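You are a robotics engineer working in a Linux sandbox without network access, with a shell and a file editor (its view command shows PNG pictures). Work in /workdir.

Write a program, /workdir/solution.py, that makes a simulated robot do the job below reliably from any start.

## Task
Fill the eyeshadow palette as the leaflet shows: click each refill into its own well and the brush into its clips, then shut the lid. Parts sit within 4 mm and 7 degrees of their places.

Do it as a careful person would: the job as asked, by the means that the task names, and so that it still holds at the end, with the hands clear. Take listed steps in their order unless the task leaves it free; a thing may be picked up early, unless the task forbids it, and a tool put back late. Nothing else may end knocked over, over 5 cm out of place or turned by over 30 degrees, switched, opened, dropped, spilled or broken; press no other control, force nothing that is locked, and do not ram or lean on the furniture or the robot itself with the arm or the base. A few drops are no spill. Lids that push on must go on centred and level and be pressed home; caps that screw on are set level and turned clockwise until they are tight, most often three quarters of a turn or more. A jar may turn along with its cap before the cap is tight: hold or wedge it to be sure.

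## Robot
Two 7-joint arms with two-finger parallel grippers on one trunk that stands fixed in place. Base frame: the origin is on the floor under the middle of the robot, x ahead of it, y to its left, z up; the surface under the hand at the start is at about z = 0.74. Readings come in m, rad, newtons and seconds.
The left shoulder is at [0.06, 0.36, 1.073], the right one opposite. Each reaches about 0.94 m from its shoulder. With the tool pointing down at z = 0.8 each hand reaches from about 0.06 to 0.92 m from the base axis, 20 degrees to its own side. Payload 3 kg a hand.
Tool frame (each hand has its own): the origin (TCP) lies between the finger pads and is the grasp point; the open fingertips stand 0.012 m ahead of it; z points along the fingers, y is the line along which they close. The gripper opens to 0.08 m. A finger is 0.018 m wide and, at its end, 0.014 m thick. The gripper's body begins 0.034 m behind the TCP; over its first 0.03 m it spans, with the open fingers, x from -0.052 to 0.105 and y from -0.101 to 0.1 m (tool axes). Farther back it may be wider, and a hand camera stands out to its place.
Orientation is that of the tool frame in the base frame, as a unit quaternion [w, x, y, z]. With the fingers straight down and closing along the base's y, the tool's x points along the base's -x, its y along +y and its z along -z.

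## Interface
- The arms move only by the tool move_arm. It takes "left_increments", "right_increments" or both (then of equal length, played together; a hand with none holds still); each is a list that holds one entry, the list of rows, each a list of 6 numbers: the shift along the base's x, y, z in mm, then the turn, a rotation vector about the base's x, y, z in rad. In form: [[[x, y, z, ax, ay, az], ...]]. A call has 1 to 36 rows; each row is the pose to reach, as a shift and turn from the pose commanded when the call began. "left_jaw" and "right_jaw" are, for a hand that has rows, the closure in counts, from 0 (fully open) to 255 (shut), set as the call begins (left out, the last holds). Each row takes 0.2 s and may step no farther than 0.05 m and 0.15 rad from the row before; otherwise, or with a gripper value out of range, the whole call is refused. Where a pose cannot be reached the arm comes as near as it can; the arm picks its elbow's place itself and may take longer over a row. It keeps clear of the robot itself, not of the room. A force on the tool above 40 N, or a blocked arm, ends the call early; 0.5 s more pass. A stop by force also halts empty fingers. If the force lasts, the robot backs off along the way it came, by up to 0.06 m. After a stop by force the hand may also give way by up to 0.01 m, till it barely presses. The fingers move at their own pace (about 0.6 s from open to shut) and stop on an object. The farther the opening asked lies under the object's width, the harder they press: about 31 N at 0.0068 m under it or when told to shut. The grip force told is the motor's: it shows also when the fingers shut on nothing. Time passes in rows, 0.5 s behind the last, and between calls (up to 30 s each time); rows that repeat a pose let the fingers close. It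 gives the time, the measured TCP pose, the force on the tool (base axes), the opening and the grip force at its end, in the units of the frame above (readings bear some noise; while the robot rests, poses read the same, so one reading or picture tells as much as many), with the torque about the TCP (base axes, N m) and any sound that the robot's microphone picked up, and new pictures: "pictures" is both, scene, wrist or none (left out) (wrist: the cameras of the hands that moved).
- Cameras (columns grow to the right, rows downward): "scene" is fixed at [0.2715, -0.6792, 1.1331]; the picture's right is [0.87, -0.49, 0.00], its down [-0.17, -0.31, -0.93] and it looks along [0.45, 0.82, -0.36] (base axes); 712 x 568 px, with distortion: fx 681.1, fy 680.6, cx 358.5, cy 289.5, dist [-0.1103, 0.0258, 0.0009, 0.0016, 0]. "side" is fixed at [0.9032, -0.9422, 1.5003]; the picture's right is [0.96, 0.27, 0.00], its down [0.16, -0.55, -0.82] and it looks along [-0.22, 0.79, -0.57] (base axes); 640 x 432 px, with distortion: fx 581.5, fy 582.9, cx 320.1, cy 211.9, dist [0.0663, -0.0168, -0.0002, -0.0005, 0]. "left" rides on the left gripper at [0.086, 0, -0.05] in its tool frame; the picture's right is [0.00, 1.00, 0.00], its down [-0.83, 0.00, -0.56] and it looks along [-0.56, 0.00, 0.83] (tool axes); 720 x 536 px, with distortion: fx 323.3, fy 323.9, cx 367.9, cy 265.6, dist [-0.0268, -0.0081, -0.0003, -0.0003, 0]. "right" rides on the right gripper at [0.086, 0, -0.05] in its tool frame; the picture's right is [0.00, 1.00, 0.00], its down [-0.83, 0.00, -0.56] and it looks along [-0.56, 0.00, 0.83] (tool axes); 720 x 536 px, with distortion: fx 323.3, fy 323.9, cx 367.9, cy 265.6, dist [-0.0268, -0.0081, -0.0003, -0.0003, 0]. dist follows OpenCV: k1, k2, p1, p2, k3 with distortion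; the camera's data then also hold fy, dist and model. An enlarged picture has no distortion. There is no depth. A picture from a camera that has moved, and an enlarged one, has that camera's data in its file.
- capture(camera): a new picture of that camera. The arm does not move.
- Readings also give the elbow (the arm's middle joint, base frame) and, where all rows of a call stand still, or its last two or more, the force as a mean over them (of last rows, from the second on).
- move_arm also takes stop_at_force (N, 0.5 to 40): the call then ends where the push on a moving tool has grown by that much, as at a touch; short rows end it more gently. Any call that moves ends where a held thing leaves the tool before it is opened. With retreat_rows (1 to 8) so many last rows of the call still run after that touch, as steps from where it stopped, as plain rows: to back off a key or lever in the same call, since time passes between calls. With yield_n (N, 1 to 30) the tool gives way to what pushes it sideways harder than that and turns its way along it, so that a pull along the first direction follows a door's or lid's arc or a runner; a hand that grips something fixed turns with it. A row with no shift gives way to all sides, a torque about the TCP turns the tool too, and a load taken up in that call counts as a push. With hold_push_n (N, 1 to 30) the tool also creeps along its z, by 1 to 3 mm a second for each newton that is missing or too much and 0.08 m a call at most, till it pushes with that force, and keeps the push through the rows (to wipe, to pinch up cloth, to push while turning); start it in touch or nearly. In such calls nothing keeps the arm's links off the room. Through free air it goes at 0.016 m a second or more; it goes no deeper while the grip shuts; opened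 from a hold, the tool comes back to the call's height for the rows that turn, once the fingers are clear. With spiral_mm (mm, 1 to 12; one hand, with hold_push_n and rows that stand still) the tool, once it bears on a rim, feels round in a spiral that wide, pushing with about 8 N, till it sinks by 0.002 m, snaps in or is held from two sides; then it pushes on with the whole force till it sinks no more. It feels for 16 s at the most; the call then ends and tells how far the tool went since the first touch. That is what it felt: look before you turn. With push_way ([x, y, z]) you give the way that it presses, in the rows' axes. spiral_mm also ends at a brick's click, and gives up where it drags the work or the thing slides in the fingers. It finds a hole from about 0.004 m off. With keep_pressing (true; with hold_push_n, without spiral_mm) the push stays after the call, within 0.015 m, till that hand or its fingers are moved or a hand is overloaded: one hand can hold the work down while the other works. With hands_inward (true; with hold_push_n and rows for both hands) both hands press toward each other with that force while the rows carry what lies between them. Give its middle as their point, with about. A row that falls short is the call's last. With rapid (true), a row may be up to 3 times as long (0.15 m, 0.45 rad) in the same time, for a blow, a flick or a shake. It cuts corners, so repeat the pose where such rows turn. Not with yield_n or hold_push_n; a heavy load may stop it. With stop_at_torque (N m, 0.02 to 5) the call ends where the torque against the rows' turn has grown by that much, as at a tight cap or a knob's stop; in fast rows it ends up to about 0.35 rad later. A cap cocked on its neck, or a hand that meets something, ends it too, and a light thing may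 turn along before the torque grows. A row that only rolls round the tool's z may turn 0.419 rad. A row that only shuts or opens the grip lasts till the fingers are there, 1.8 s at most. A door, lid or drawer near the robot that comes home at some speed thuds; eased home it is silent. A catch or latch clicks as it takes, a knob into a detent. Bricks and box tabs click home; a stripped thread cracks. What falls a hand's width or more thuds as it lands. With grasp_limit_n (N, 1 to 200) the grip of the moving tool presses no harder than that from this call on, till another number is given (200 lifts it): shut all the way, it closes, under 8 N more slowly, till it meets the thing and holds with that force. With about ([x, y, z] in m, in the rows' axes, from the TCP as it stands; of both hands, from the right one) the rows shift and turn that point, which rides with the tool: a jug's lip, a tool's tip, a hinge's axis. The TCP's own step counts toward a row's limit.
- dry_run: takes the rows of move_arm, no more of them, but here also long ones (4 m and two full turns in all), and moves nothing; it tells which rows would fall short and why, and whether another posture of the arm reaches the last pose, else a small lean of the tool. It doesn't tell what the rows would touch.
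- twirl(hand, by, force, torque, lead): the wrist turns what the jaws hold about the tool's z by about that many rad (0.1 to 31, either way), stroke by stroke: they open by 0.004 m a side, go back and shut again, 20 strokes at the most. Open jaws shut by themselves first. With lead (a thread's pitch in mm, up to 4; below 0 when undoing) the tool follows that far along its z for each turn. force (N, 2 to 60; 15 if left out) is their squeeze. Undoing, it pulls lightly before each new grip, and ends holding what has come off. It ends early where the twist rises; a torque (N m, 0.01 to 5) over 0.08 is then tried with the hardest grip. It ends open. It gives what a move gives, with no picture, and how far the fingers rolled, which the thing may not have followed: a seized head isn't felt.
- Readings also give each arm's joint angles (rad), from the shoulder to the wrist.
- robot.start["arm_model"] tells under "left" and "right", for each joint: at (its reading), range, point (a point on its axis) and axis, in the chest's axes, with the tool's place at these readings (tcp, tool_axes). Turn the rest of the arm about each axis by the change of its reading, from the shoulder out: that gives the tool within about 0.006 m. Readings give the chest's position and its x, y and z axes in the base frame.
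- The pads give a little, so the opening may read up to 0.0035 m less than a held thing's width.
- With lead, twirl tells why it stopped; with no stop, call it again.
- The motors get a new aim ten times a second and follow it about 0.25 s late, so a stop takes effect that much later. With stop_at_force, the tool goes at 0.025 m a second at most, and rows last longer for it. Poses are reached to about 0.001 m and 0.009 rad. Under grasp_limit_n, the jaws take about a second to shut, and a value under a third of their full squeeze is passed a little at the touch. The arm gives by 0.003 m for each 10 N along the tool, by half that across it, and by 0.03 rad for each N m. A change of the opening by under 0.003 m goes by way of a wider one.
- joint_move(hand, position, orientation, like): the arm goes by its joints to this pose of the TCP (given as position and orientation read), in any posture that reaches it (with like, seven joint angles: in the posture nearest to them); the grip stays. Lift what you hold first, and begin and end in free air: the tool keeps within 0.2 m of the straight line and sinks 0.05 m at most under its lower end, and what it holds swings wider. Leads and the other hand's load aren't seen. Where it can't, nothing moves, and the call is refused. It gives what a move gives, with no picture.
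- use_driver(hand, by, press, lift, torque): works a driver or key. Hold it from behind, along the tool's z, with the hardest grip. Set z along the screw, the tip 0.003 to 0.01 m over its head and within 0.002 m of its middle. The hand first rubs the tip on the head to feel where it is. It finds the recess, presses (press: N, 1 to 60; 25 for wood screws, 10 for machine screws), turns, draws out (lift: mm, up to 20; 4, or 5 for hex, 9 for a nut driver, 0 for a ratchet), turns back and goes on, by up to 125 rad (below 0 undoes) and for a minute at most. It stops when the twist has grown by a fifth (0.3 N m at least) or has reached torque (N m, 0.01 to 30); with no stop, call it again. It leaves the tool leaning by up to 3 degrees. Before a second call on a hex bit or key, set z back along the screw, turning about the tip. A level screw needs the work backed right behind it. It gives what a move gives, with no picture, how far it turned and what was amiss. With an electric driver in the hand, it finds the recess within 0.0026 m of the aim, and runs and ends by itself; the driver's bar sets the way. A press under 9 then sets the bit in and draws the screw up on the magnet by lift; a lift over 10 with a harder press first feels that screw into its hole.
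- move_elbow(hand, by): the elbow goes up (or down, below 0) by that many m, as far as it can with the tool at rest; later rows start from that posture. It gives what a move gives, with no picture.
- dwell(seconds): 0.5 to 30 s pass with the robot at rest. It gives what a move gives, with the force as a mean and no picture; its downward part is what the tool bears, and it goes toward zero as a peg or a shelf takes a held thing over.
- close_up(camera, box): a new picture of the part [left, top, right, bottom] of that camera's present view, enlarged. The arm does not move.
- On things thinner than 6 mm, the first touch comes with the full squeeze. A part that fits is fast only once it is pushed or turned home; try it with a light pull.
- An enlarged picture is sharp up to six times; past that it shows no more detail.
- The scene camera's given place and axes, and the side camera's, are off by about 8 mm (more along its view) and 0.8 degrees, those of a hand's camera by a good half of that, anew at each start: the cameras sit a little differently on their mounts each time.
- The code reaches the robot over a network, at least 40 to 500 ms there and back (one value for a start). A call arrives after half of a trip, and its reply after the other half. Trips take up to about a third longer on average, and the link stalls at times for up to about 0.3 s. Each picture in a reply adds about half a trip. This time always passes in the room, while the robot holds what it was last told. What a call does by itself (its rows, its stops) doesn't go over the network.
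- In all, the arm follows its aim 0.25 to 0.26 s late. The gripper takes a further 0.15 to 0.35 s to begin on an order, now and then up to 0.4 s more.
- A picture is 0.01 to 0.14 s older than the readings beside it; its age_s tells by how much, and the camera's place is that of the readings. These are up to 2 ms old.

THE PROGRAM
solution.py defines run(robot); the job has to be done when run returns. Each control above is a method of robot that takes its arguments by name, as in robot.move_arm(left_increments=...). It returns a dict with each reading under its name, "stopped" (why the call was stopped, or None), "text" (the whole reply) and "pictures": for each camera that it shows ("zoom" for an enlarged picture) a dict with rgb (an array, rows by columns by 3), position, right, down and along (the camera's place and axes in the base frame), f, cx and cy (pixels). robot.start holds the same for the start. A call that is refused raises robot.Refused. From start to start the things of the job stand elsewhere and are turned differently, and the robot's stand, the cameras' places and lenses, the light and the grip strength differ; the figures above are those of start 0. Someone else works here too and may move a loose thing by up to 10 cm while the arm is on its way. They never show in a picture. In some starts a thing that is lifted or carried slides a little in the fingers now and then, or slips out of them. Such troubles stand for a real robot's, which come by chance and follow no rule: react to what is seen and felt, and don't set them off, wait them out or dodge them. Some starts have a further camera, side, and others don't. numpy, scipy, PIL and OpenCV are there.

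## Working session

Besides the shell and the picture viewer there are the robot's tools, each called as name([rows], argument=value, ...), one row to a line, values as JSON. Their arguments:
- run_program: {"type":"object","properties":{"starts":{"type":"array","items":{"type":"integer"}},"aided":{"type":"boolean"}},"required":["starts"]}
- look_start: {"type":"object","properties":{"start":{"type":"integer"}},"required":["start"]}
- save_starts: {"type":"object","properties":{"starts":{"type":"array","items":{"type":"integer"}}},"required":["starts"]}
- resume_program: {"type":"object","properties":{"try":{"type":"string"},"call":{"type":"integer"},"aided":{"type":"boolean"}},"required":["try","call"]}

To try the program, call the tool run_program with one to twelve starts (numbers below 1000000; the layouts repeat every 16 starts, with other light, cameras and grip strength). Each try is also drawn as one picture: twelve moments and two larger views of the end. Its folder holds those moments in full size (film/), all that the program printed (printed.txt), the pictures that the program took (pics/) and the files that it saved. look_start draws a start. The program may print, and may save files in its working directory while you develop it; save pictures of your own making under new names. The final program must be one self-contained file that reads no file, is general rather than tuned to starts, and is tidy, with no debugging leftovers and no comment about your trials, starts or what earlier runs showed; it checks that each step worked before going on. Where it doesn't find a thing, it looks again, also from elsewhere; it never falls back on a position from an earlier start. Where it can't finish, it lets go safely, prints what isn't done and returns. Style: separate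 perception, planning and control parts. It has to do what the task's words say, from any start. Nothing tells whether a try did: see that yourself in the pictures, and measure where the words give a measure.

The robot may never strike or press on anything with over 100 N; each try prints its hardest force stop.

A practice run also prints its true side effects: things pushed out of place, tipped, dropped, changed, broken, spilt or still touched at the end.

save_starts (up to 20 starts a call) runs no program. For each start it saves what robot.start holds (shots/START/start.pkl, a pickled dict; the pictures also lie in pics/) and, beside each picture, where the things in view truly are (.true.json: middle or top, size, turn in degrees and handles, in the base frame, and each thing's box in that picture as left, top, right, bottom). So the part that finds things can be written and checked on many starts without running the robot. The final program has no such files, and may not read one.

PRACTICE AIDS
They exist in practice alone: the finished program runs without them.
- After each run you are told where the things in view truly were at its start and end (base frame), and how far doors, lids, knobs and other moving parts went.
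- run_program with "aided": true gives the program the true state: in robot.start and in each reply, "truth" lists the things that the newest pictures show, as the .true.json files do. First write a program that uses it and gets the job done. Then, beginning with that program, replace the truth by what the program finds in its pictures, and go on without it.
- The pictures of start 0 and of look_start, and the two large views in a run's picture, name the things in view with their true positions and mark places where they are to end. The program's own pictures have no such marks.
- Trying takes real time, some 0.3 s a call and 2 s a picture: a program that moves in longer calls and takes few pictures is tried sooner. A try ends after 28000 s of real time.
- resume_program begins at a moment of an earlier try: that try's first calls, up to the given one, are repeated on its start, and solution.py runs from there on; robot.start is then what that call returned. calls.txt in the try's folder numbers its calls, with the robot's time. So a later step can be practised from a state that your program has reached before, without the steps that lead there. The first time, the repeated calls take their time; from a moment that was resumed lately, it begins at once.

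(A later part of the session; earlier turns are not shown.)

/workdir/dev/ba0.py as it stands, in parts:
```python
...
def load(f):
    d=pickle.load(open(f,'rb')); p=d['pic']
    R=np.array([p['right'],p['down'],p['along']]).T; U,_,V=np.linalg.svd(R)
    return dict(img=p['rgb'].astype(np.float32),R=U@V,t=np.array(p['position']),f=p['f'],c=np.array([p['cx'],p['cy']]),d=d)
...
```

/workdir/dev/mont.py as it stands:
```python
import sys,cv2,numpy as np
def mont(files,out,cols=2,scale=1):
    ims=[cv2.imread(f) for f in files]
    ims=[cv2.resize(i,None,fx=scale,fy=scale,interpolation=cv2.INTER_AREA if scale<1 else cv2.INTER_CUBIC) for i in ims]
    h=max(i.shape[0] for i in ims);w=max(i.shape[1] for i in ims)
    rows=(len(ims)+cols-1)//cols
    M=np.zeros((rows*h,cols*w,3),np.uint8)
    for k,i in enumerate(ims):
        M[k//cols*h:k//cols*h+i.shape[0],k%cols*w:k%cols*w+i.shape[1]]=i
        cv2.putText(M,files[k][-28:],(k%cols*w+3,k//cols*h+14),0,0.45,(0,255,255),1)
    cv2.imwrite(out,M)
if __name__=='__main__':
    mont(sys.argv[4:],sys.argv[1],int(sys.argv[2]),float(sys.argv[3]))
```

View /workdir/dev/m1.png

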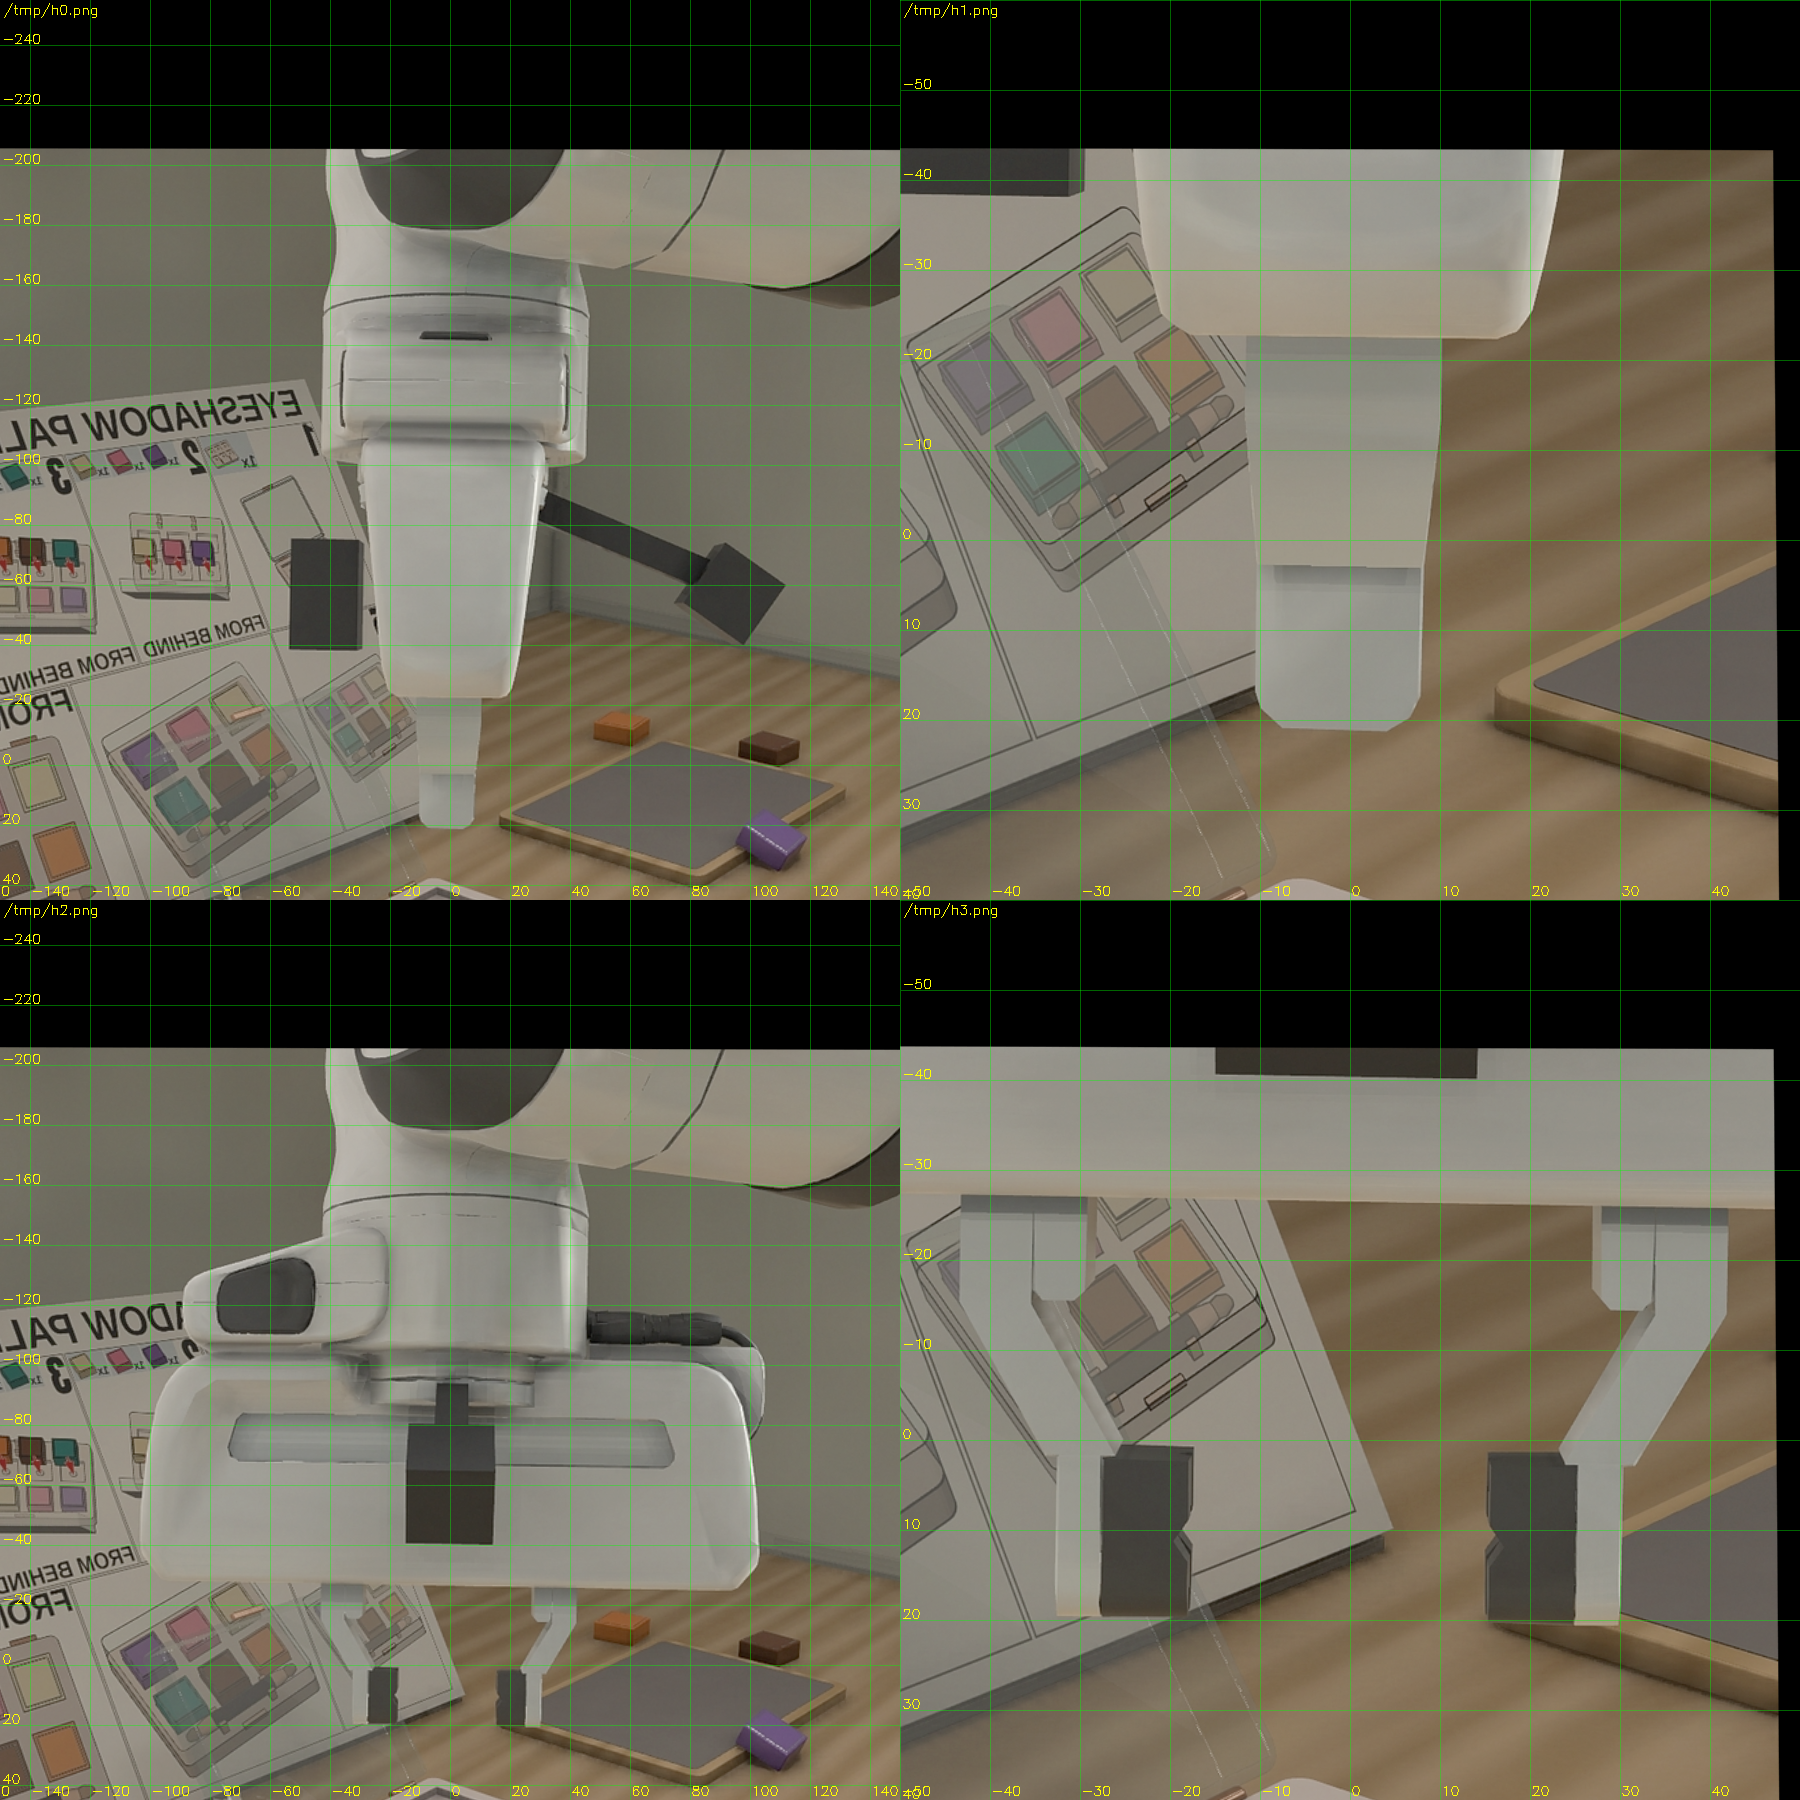

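```bash
cd /workdir && ls && ls dev runs
```

```text
dev
pics
runs
shots
solution.py
start0
dev:
ba0.py
ba1.py
hg.py
m1.png
m2.png
mont.py
pk.py
summ.py
x1.py
x2.py
x3.py
x4.py
x5.py
x6.py
xlib.py

runs:
002_start1
003_start1
004_start1
005_start1
006_start1
007_start1
008_start16
008_start18
008_start19
008_start20
009_start17
009_start21
009_start22
009_start23
009_start24
009_start25
009_start26
009_start27
009_start28
009_start29
009_start30
009_start31
010_start1
```

```bash
cd /workdir && cat dev/xlib.py && cat dev/x5.py && cat dev/summ.py && cat dev/pk.py
```

```text
import numpy as np, cv2, pickle
from scipy.spatial.transform import Rotation as Rot
np.set_printoptions(precision=4,suppress=True,linewidth=150)
def R_of(q): return Rot.from_quat([q[1],q[2],q[3],q[0]]).as_matrix()
DOWN=np.diag([-1.,1,-1])
def RZ(a): return Rot.from_rotvec([0,0,a]).as_matrix()
def RY(a): return Rot.from_rotvec([0,a,0]).as_matrix()
def RX(a): return Rot.from_rotvec([a,0,0]).as_matrix()
def ori(yaw,pitch=0,roll=0): return RZ(yaw)@RY(pitch)@RX(roll)@DOWN
class X:
    def __init__(s,robot):
        s.robot=robot; s.r=robot.start; s.n=0; s.truth={}
        s.upd(robot.start)
    def upd(s,r):
        if 'left_position' in r: s.r=r
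        for t in r.get('truth') or []: s.truth[t['name'].replace(' eyeshadow refill','')]=t
        return r
    def pose(s,h): return np.array(s.r[h+'_position']),R_of(s.r[h+'_orientation'])
    def extra(s,r):
        return [l for l in r['text'].split('\n') if not l.startswith(("stopped",'left_','right_','chest','t:','left joints','right joints'))]
    def go(s,h,p=None,R=None,step=0.04,hold=0,turn=None,say='',n=None,**kw):
        p0,R0=s.pose(h); R=R0 if R is None else R; p=p0 if p is None else np.array(p,float)
        d=p-p0
        if turn is None:
            rv=Rot.from_matrix(R@R0.T).as_rotvec()
            n=n or int(max(np.linalg.norm(d)/step,np.linalg.norm(rv)/0.13))+1
            rows=[list(d*1000*(i+1)/n)+list(rv*(i+1)/n) for i in range(n)]
        rows+= [rows[-1]]*hold
        if 'jaw' in kw: kw[h+'_jaw']=kw.pop('jaw')
        r=s.upd(s.robot.move_arm(**{h+'_increments':[rows]},**kw))
        p1,R1=s.pose(h)
        print(say,'t',r['t'],'p',p1,'err',((p1-p)*1000).round(1),np.degrees(Rot.from_matrix(R1@R.T).as_rotvec()).round(2),'F',r[h+'_force'],'T',r[h+'_torque'],'w',r[h+'_grip_width'],r[h+'_gripper_force'],"STOP" if r["stopped"] else "",s.extra(r))
        return r
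    def snap(s,h,box=None,tag=''):
        r=s.upd(s.robot.close_up(camera=h,box=box) if box else s.robot.capture(camera=h))
        pic=r['pictures']['zoom' if box else h]
        s.n+=1
        pickle.dump(dict(pic=pic,hand=h,reading={k:v for k,v in s.r.items() if k not in('pictures','arm_model')},truth=dict(s.truth),own={k:v for k,v in r.items() if k!='pictures'}),open(f'v{s.n:03d}_{tag}.pkl','wb'))
        return pic
    def case(s):
        t=s.truth['palette case']; return np.array(t['centre']),np.radians(t['yaw']+90)
def run(robot):
    x=X(robot)
    def both(pl,pr,R):
        rows={}
        for h,p in(('left',pl),('right',pr)):
            p0,R0=x.pose(h); rv=Rot.from_matrix(R@R0.T).as_rotvec(); d=np.array(p)-p0
            rows[h+'_increments']=[[list(d*1000*min(1,(i+1)/8))+list(rv*min(1,(i+1)/8)) for i in range(9)]]
        x.upd(robot.move_arm(**rows)); x.snap('left',None,'sv'); x.snap('right',None,'sv')
    both([.55,.27,1.12],[.55,-.17,1.12],ori(0,.2))
    both([.66,.33,1.08],[.66,-.22,1.08],ori(0,-.05))
    SH={'left':np.array([.06,.36]),'right':np.array([.06,-.36])}; PARK={'left':[.36,.42,1.05],'right':[.36,-.42,1.05]}
    def zoom(h,P,half,tag):
        p,R=x.pose(h); q=R.T@(P-p)-[.086,0,-.05]; z=q@[-.562,0,.827]
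        u=368+323*q[1]/z; v=266+323*(q@[-.827,0,-.562])/z; s=323*half/z
        b=[max(0,u-s*4/3),max(0,v-s),min(720,u+s*4/3),min(536,v+s)]
        x.snap(h,[int(a) for a in b],tag)
    def look(h,P,yaw,pitch,d,side=0):
        R=ori(yaw,pitch); p=P-R@np.array([-.562,side,.827])*d-R@np.array([.086,0,-.05])
        p[2]=max(p[2],.895); p[0]=min(p[0],.75); r=p[:2]-SH[h]; p[:2]=SH[h]+r*min(1,.73/np.linalg.norm(r))
        x.go(h,p,R,hold=1)
    for h,o in(('left','right'),('right','left')):
        x.go(o,PARK[o],ori(0))
        c,psi=x.case(); az=np.arctan2(*(c[:2]-SH[h])[::-1]); c[2]=.754
        for dy,pitch,d,side in((0,-.25,.30,0),(1.1,.1,.26,.3),(0,.3,.24,0),(-1.1,0,.26,-.3)):
            look(h,c,az+dy,pitch,d,side); zoom(h,c,.095,'cal')
        for n in('purple','pink','cream','teal','brown','orange','eyeshadow brush'):
            if n not in x.truth: continue
            P=np.array(x.truth[n]['centre'])
            if (P[1]>0)!=(h=='left'): continue
            look(h,P,np.arctan2(*(P[:2]-SH[h])[::-1]),0,.24); x.snap(h,None,'full_'+n.split()[-1]); P=np.array(x.truth[n]['centre']); zoom(h,P,.075 if 'brush' in n else .04,'zoom_'+n.split()[-1])
    pickle.dump(x.truth,open('truth.pkl','wb'))
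import json,glob,pickle,sys
for s in map(int,sys.argv[1:]):
    th={}
    for f in glob.glob(f'shots/{s}/pics/*.true.json'):
        for t in json.load(open(f))['things']:
            th[t['name']]=t
    st=pickle.load(open(f'shots/{s}/start.pkl','rb'))
    print('---',s,st['left_position'],st['right_position'],st['chest position'],list(st['pictures']))
    for n,t in sorted(th.items()):
        print('  ',n,{k:v for k,v in t.items() if k not in('name','box')})
import sys,pickle,cv2,numpy as np,os
from mont import mont
out,cols,sc=sys.argv[1],int(sys.argv[2]),float(sys.argv[3]); fs=[]
os.makedirs('/tmp/pk',exist_ok=True)
for f in sys.argv[4:]:
    d=pickle.load(open(f,'rb')); o='/tmp/pk/'+f.split('/')[-2][:12]+os.path.basename(f)[:-4]+'.png'
    cv2.imwrite(o,d['pic']['rgb'][...,::-1]); fs.append(o)
mont(fs,out,cols,sc)
```

```bash
cd /workdir && cat dev/ba0.py && cat dev/mont.py && python3 dev/summ.py 0 3 && python3 - <<'E'
import pickle
s=pickle.load(open('shots/0/start.pkl','rb'))
print({k:(type(v)) for k,v in s.items()})
print(s['arm_model'])
print({k:v for k,v in s['pictures']['left'].items() if k!='rgb'})
print({k:v for k,v in s['pictures']['scene'].items() if k!='rgb'})
print(s['text'])
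E
```

```text
import pickle,glob,numpy as np,cv2,sys
from scipy.spatial.transform import Rotation as Rot
from scipy.optimize import least_squares
np.set_printoptions(precision=3,suppress=True,linewidth=150)
def load(f):
    d=pickle.load(open(f,'rb')); p=d['pic']
    R=np.array([p['right'],p['down'],p['along']]).T; U,_,V=np.linalg.svd(R)
    return dict(img=p['rgb'].astype(np.float32),R=U@V,t=np.array(p['position']),f=p['f'],c=np.array([p['cx'],p['cy']]),d=d)
V=[load(f) for f in sorted(glob.glob('runs/004_start1/v*cal.pkl'))]
def model(g):
    w,pv,u0,u1,ua,ub,hv=g/1000; P=[];N=[];K=[]
    s=np.linspace(-.8,.8,9)
    for u in(u0,u1):
        for v in(-pv,0,pv):
            for n in[(1,0),(-1,0),(0,1),(0,-1)]:
                for a in s: P.append([u+w/2*(n[0]-a*n[1]),v+w/2*(n[1]+a*n[0]),0]);N.append([*n,0]);K.append(0)
    for a in np.linspace(-.85,.85,25):
        P+=[[ua,a*.07,0],[ub,a*.07,0],[a*.06,hv,0],[a*.06,-hv,0]];N+=[[1,0,0],[-1,0,0],[0,-1,0],[0,1,0]];K+=[1]*4
    return np.array(P),np.array(N,float),np.array(K)
def proj(v,P,he,dv=np.zeros(6)):
    R=v['R']@Rot.from_rotvec((he[3:]+dv[3:])/1000).as_matrix(); t=v['t']+v['R']@(he[:3]+dv[:3])/1000
    Q=(P-t)@R; return Q[:,:2]/Q[:,2:]*v['f']+v['c']
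def world(P,c): return P@Rot.from_rotvec([0,0,c[3]/1000]).as_matrix().T+c[:3]/1000
def search(v,q,n,r):
    s=np.arange(-r-1,r+1.01,.5); g=v['img'].mean(2); tn=n[:,::-1]*[1,-1]; prof=0
    for k in(-3,-1.5,0,1.5,3):
        xy=(q[:,None]+tn[:,None]*k+n[:,None]*s[None,:,None]).astype(np.float32)
        prof=prof+cv2.remap(g,xy[...,0],xy[...,1],cv2.INTER_LINEAR,borderValue=np.nan)/5
    G=np.nan_to_num(prof[:,4:]-prof[:,:-4]); s=s[2:-2]; i=G[:,1:-1].argmax(1)+1; k=np.arange(len(q))
    a,b,c=G[k,i-1],G[k,i],G[k,i+1]; off=s[i]+.5*np.clip(.5*(a-c)/np.minimum(a-2*b+c,-1e-6),-1,1)
    return q+n*off[:,None],b
x=np.r_[np.zeros(6),649,-25,754,0,33,44,-15,33,-60,60,70,np.zeros(6*len(V))]
for it,(r,sig) in enumerate([(25,1e-3),(14,1e-3),(8,1e-3),(5,1e-3),(5,1),(3,1),(3,1)]):
    P,N,K=model(x[10:17]); obs=[]
    for j,v in enumerate(V):
        dv=x[17+6*j:23+6*j]; q=proj(v,world(P,x[6:10]),x[:6],dv); T=np.cross(N,[0,0,1])
        tq=proj(v,world(P+T*1e-4,x[6:10]),x[:6],dv)-q; n=tq[:,::-1]*[1,-1]; n/=np.linalg.norm(n,axis=1)[:,None]
        n*=np.sign(((proj(v,world(P+N*1e-4,x[6:10]),x[:6],dv)-q)*n).sum(1))[:,None]
        e,b=search(v,q,n,r); obs.append((e,n,(b>3)*np.where(K,0.1,1)))
    def res(x):
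        P,N,K=model(x[10:17]); W=world(P,x[6:10])
        return np.concatenate([((proj(v,W,x[:6],x[17+6*j:23+6*j])-e)*n).sum(1)*w for j,(v,(e,n,w)) in enumerate(zip(V,obs))]+[x[17:]/sig/np.tile([1,1,1,5,5,5],len(V)),(x[10:17]-[33,44,-15,33,-60,60,70])*([100,100,100,100,100,100,100] if it<3 else np.array([0,100,100,0,0,0,0])),x[:6]/10])
    o=least_squares(res,x,loss='soft_l1',f_scale=1,x_scale='jac'); x=o.x
    print(it,np.median(abs(o.fun[abs(o.fun)>1e-9])).round(3),x[:17])
print(x[17:].reshape(-1,6))
for v in V:
    rd=v['d']['reading']; q=rd['left_orientation']; Rt=Rot.from_quat([*q[1:],q[0]]).as_matrix()
    print(Rt.T@(v['t']-rd['left_position'])*1000,(Rt.T@v['R']).ravel(),v['f'],v['c'])
import sys,cv2,numpy as np
def mont(files,out,cols=2,scale=1):
    ims=[cv2.imread(f) for f in files]
    ims=[cv2.resize(i,None,fx=scale,fy=scale,interpolation=cv2.INTER_AREA if scale<1 else cv2.INTER_CUBIC) for i in ims]
    h=max(i.shape[0] for i in ims);w=max(i.shape[1] for i in ims)
    rows=(len(ims)+cols-1)//cols
    M=np.zeros((rows*h,cols*w,3),np.uint8)
    for k,i in enumerate(ims):
        M[k//cols*h:k//cols*h+i.shape[0],k%cols*w:k%cols*w+i.shape[1]]=i
        cv2.putText(M,files[k][-28:],(k%cols*w+3,k//cols*h+14),0,0.45,(0,255,255),1)
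    cv2.imwrite(out,M)
if __name__=='__main__':
    mont(sys.argv[4:],sys.argv[1],int(sys.argv[2]),float(sys.argv[3]))
--- 0 [0.5679, 0.1538, 1.0139] [0.5264, -0.3002, 1.0212] [-0.0001, -0.0001, 1.0732] ['scene', 'right', 'left', 'side']
   brown eyeshadow refill {'centre': [0.731, 0.217, 0.752], 'size': [0.032, 0.032, 0.014], 'yaw': -86.0, 'tilt': 15, 'foot_top_z': [0.74, 0.765]}
   brush board {'centre': [0.67, -0.301, 0.75], 'size': [0.2, 0.15, 0.02], 'yaw': -119.0, 'tilt': 0, 'foot_top_z': [0.74, 0.76]}
   cream eyeshadow refill {'centre': [0.626, 0.088, 0.747], 'size': [0.032, 0.032, 0.014], 'yaw': -5.0, 'tilt': 0, 'foot_top_z': [0.74, 0.754]}
   eyeshadow brush {'centre': [0.673, -0.238, 0.754], 'size': [0.116, 0.011, 0.011], 'yaw': -46.0, 'tilt': 11, 'foot_top_z': [0.748, 0.761]}
   orange eyeshadow refill {'centre': [0.757, 0.114, 0.747], 'size': [0.032, 0.032, 0.014], 'yaw': -42.0, 'tilt': 0, 'foot_top_z': [0.74, 0.754]}
   palette case {'centre': [0.621, -0.036, 0.751], 'size': [0.14, 0.12, 0.023], 'yaw': 126.0, 'tilt': 0, 'foot_top_z': [0.74, 0.763]}
   palette lid {'centre': [0.534, -0.1, 0.797], 'handles': [[0.509, -0.118, 0.85]], 'moves': 'turns', 'axis': [0.59, -0.81, 0.0], 'pivot': [0.571, -0.072, 0.754], 'now': 125.0, 'shut_open': [0.0, 125.0]}
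   pink eyeshadow refill {'centre': [0.807, -0.014, 0.747], 'size': [0.032, 0.032, 0.014], 'yaw': 12.0, 'tilt': 0, 'foot_top_z': [0.74, 0.754]}
   purple eyeshadow refill {'centre': [0.782, 0.054, 0.747], 'size': [0.032, 0.032, 0.014], 'yaw': -84.0, 'tilt': 0, 'foot_top_z': [0.74, 0.754]}
   refill board {'centre': [0.637, 0.234, 0.744], 'size': [0.2, 0.15, 0.009], 'yaw': -119.0, 'tilt': 0, 'foot_top_z': [0.74, 0.749]}
   teal eyeshadow refill {'centre': [0.745, -0.242, 0.756], 'size': [0.032, 0.032, 0.014], 'yaw': -48.0, 'tilt': 0, 'foot_top_z': [0.749, 0.763]}
--- 3 [0.5962, 0.2738, 0.9923] [0.6804, -0.1523, 1.0793] [0.0001, -0.0, 1.073] ['scene', 'right', 'left', 'side']
   brown eyeshadow refill {'centre': [0.913, 0.4, 0.747], 'size': [0.032, 0.032, 0.014], 'yaw': -93.0, 'tilt': 0, 'foot_top_z': [0.74, 0.754]}
   brush board {'centre': [0.661, -0.044, 0.75], 'size': [0.2, 0.15, 0.02], 'yaw': -99.0, 'tilt': 0, 'foot_top_z': [0.74, 0.76]}
   cream eyeshadow refill {'centre': [0.568, 0.272, 0.747], 'size': [0.032, 0.032, 0.014], 'yaw': 159.0, 'tilt': 0, 'foot_top_z': [0.74, 0.754]}
   eyeshadow brush {'centre': [0.73, 0.074, 0.745], 'size': [0.116, 0.011, 0.011], 'yaw': 178.0, 'tilt': 169, 'foot_top_z': [0.739, 0.752]}
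   orange eyeshadow refill {'centre': [0.657, 0.28, 0.747], 'size': [0.032, 0.032, 0.014], 'yaw': -116.0, 'tilt': 0, 'foot_top_z': [0.74, 0.754]}
   palette case {'centre': [0.603, 0.156, 0.751], 'size': [0.14, 0.12, 0.023], 'yaw': -91.0, 'tilt': 0, 'foot_top_z': [0.74, 0.763]}
   palette leaflet {'centre': [0.914, 0.144, 0.873], 'size': [0.42, 0.193, 0.265], 'yaw': -90.0, 'tilt': 0, 'foot_top_z': [0.74, 1.005]}
   palette lid {'centre': [0.711, 0.154, 0.797], 'handles': [[0.742, 0.154, 0.85]], 'moves': 'turns', 'axis': [0.01, 1.0, 0.0], 'pivot': [0.665, 0.155, 0.754], 'now': 125.0, 'shut_open': [0.0, 125.0]}
   pink eyeshadow refill {'centre': [0.826, -0.161, 0.747], 'size': [0.032, 0.032, 0.014], 'yaw': -101.0, 'tilt': 0, 'foot_top_z': [0.74, 0.754]}
   purple eyeshadow refill {'centre': [0.657, 0.537, 0.747], 'size': [0.032, 0.032, 0.014], 'yaw': -17.0, 'tilt': 0, 'foot_top_z': [0.74, 0.754]}
   refill board {'centre': [0.673, 0.405, 0.744], 'size': [0.2, 0.15, 0.009], 'yaw': -90.0, 'tilt': 0, 'foot_top_z': [0.74, 0.749]}
   teal eyeshadow refill {'centre': [0.664, -0.057, 0.756], 'size': [0.032, 0.032, 0.014], 'yaw': -88.0, 'tilt': 0, 'foot_top_z': [0.749, 0.763]}
{'stopped': <class 'NoneType'>, 'text': <class 'str'>, 't': <class 'float'>, 'left_position': <class 'list'>, 'left_orientation': <class 'list'>, 'left_force': <class 'list'>, 'left_torque': <class 'list'>, 'left_grip_width': <class 'float'>, 'left_gripper_force': <class 'float'>, 'left_joint angles': <class 'list'>, 'left_elbow': <class 'list'>, 'right_position': <class 'list'>, 'right_orientation': <class 'list'>, 'right_force': <class 'list'>, 'right_torque': <class 'list'>, 'right_grip_width': <class 'float'>, 'right_gripper_force': <class 'float'>, 'right_joint angles': <class 'list'>, 'right_elbow': <class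 'list'>, 'chest position': <class 'list'>, 'chest axes': <class 'list'>, 'pictures': <class 'dict'>, 'arm_model': <class 'dict'>}
{'left': {'at': [0.31206, 0.06423, 0.0747, 2.14361, -0.00593, 0.93393, 0.3906], 'range': [[-2.86234, 2.86234], [-1.72788, 1.72788], [-2.86234, 2.86234], [0.10472, 3.03687], [-2.86234, 2.86234], [-0.57596, 3.12414], [-3.64774, 2.07694]], 'point': [[0.06, 0.36, 0.0], [0.06, 0.36, 0.0], [0.0793, 0.3538, 0.3153], [0.1556, 0.3227, 0.3101], [0.4866, 0.1871, 0.148], [0.4866, 0.1871, 0.148], [0.568, 0.1536, 0.041]], 'axis': [[0.0, 0.0, -1.0], [0.307, 0.9517, 0.0], [-0.0611, 0.0197, -0.9979], [0.3771, 0.9262, -0.0048], [-0.7435, 0.3058, 0.5948], [0.3804, 0.9248, 0.0], [0.0, 0.0, 1.0]], 'slides': [False, False, False, False, False, False, False], 'tcp': [0.568, 0.1536, -0.059], 'tool_axes': [[-1.0, -0.0004, 0.0], [-0.0004, 1.0, 0.0], [0.0, 0.0, -1.0]]}, 'right': {'at': [0.04503, -0.17052, 0.08081, 2.40053, 0.01728, 0.91089, 0.11362], 'range': [[-2.86234, 2.86234], [-1.72788, 1.72788], [-2.86234, 2.86234], [0.10472, 3.03687], [-2.86234, 2.86234], [-0.57596, 3.12414], [-3.64774, 2.07694]], 'point': [[0.06, -0.36, 0.0], [0.06, -0.36, 0.0], [0.0064, -0.3624, 0.3114], [0.0871, -0.3521, 0.3254], [0.4386, -0.3104, 0.1552], [0.4386, -0.3104, 0.1552], [0.526, -0.3004, 0.0482]], 'axis': [[0.0, 0.0, 1.0], [-0.045, 0.999, 0.0], [-0.1695, -0.0076, 0.9855], [-0.1243, 0.9922, -0.0137], [0.785, 0.0899, -0.613], [-0.1137, 0.9935, 0.0], [0.0001, 0.0, -1.0]], 'slides': [False, False, False, False, False, False, False], 'tcp': [0.5261, -0.3004, -0.0518], 'tool_axes': [[-1.0, -0.0004, -0.0001], [-0.0004, 1.0, 0.0], [0.0001, 0.0, -1.0]]}}
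{'position': array([0.4814, 0.1542, 1.0646]), 'right': array([-0.001 ,  1.    , -0.0016]), 'down': array([0.8274, 0.0018, 0.5616]), 'along': array([ 5.616e-01, -7.000e-04, -8.274e-01]), 'f': 323.3, 'cx': 367.9, 'cy': 265.6, 'fy': 323.9, 'dist': array([-0.0268, -0.0081, -0.0003, -0.0003,  0.    ]), 'model': 'radial', 'age_s': 0.021}
{'position': array([ 0.2715, -0.6792,  1.1331]), 'right': array([ 0.8736, -0.4866,  0.    ]), 'down': array([-0.1742, -0.3128, -0.9337]), 'along': array([ 0.4543,  0.8157, -0.358 ]), 'f': 681.1, 'cx': 358.5, 'cy': 289.5, 'fy': 680.6, 'dist': array([-0.1103,  0.0258,  0.0009,  0.0016,  0.    ]), 'model': 'radial', 'age_s': 0.087}
t: 0.0
left_position: [0.5679, 0.1538, 1.0139]
left_orientation: [0.0, 0.0, 1.0, 0.0]
left_force: [-0.8, -0.5, 0.4]
left_torque: [-0.02, 0.0, -0.02]
left_grip_width: 0.0801
left_gripper_force: 0.0
left_joint angles: [0.312, 0.065, 0.075, 2.143, -0.005, 0.934, 0.391]
left_elbow: [0.1568, 0.3256, 1.3845]
right_position: [0.5264, -0.3002, 1.0212]
right_orientation: [0.0, 0.0, 1.0, 0.0]
right_force: [-1.2, 0.1, -0.2]
right_torque: [0.0, 0.01, -0.02]
right_grip_width: 0.08
right_gripper_force: 0.0
right_joint angles: [0.045, -0.171, 0.08, 2.4, 0.017, 0.911, 0.113]
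right_elbow: [0.0862, -0.3543, 1.3977]
chest position: [-0.0001, -0.0001, 1.0732]
chest axes: [[1.0, 0.0004, 0.0], [-0.0004, 1.0, 0.0], [0.0, 0.0, 1.0]]
```

View /workdir/start0/pics/000_scene.png

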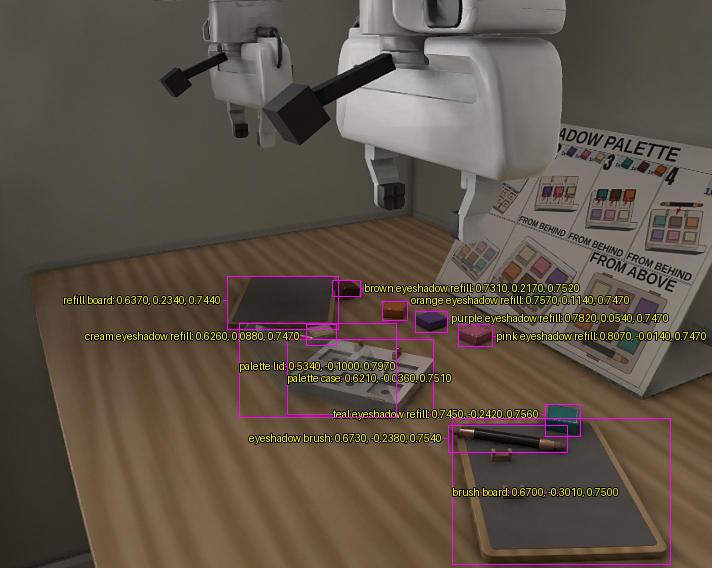

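```bash
cd /workdir && ls runs/009_start21 && python3 dev/pk.py /tmp/m.png 2 1 runs/009_start21/v00[1-4]_sv.pkl
```

```text
calls.txt
film
film.png
pics
printed.txt
solution.py
truth.pkl
v001_sv.pkl
v002_sv.pkl
v003_sv.pkl
v004_sv.pkl
v005_cal.pkl
v006_cal.pkl
v007_cal.pkl
v008_cal.pkl
v009_full_purple.pkl
v010_zoom_purple.pkl
v011_full_cream.pkl
v012_zoom_cream.pkl
v013_full_brown.pkl
v014_zoom_brown.pkl
v015_full_orange.pkl
v016_zoom_orange.pkl
v017_cal.pkl
v018_cal.pkl
v019_cal.pkl
v020_cal.pkl
v021_full_pink.pkl
v022_zoom_pink.pkl
v023_full_teal.pkl
v024_zoom_teal.pkl
v025_full_brush.pkl
v026_zoom_brush.pkl
```

View /tmp/m.png

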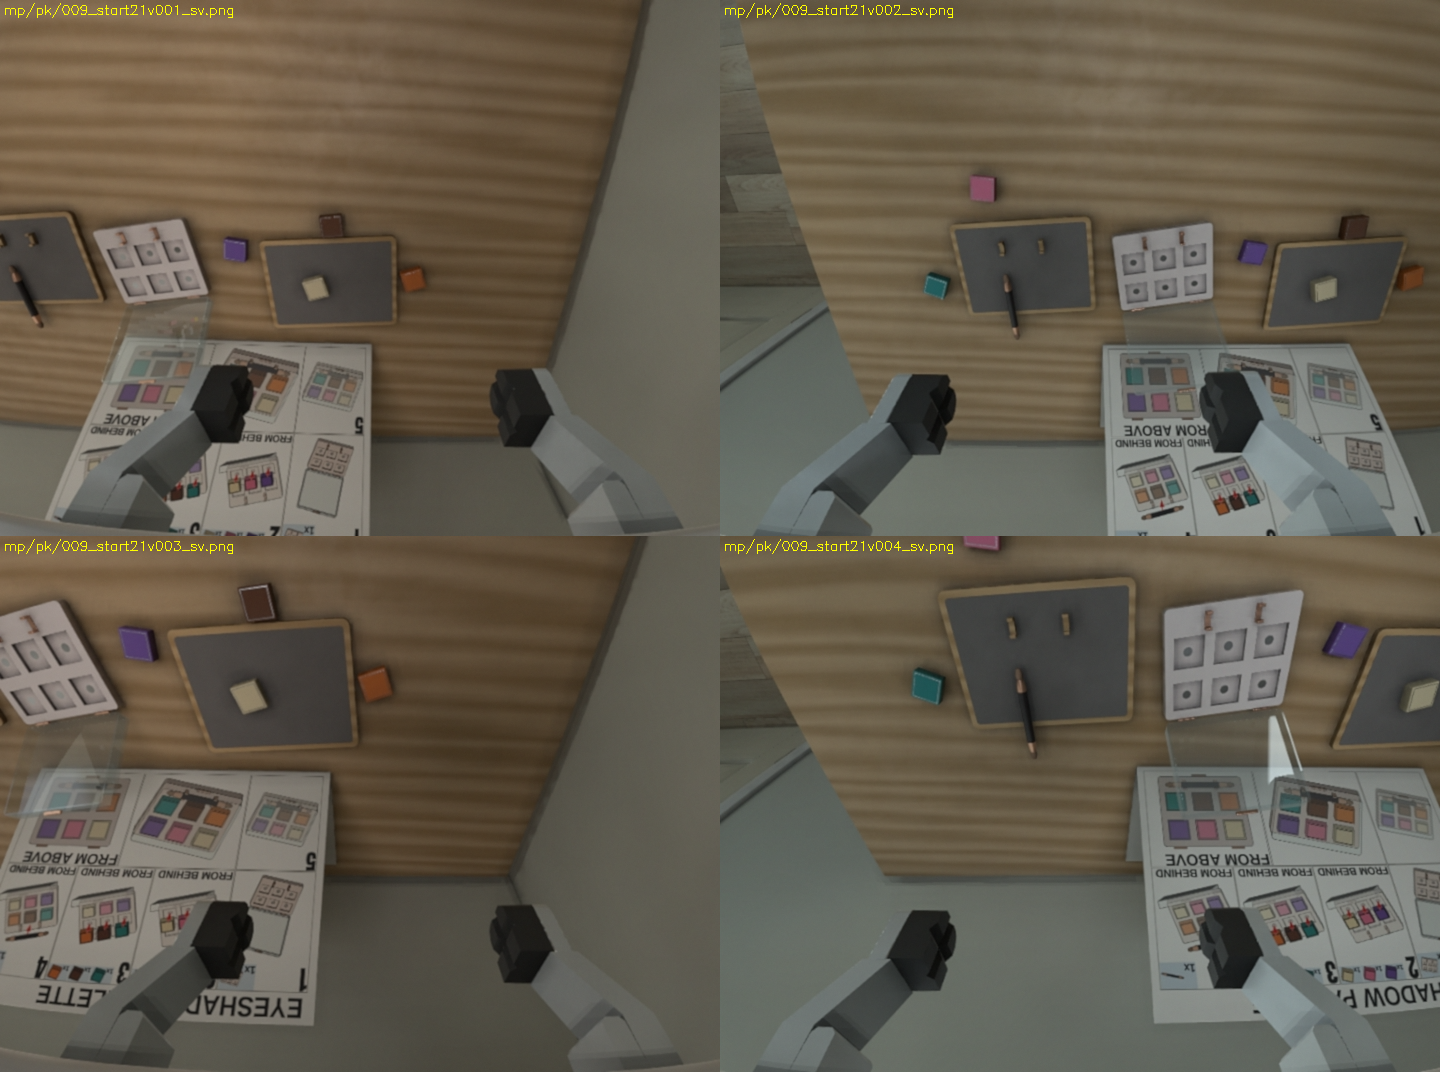

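```bash
cd /workdir && ls runs/004_start1 runs/006_start1 runs/007_start1 | tr '\n' ' ' && python3 dev/pk.py /tmp/m.png 4 0.55 runs/008_start16/v*zoom*.pkl runs/009_start29/v*zoom_{br,cr,or}*.pkl runs/009_start24/v*zoom_cream*.pkl
```

```text
runs/004_start1: calls.txt film film.png pics printed.txt solution.py v001_cal.pkl v002_cal.pkl v003_cal.pkl v004_cal.pkl v005_cal.pkl v006_pre.pkl v007_at.pkl v008_grip.pkl v009_lift.pkl v010_hover.pkl v011_down.pkl v012_down2.pkl v013_after.pkl v014_shut.pkl v015_press.pkl v016_after.pkl  runs/006_start1: calls.txt film film.png pics printed.txt solution.py v001_pre.pkl v002_hover.pkl v003_low.pkl v004_rel.pkl v005_pre.pkl v006_hover.pkl v007_low.pkl v008_rel.pkl v009_bpre.pkl v010_bheld.pkl v011_bhover.pkl v012_blow.pkl v013_blow.pkl v014_brel.pkl v015_bend.pkl  runs/007_start1: calls.txt film film.png pics printed.txt solution.py v001_.pkl v002_a.pkl v003_a.pkl v004_b.pkl v005_l115.pkl v006_l100.pkl v007_l90.pkl v008_l80.pkl v009_l70.pkl v010_l55.pkl v011_l40.pkl v012_l25.pkl v013_l12.pkl v014_p.pkl v015_p.pkl v016_p.pkl v017_end.pkl 
```

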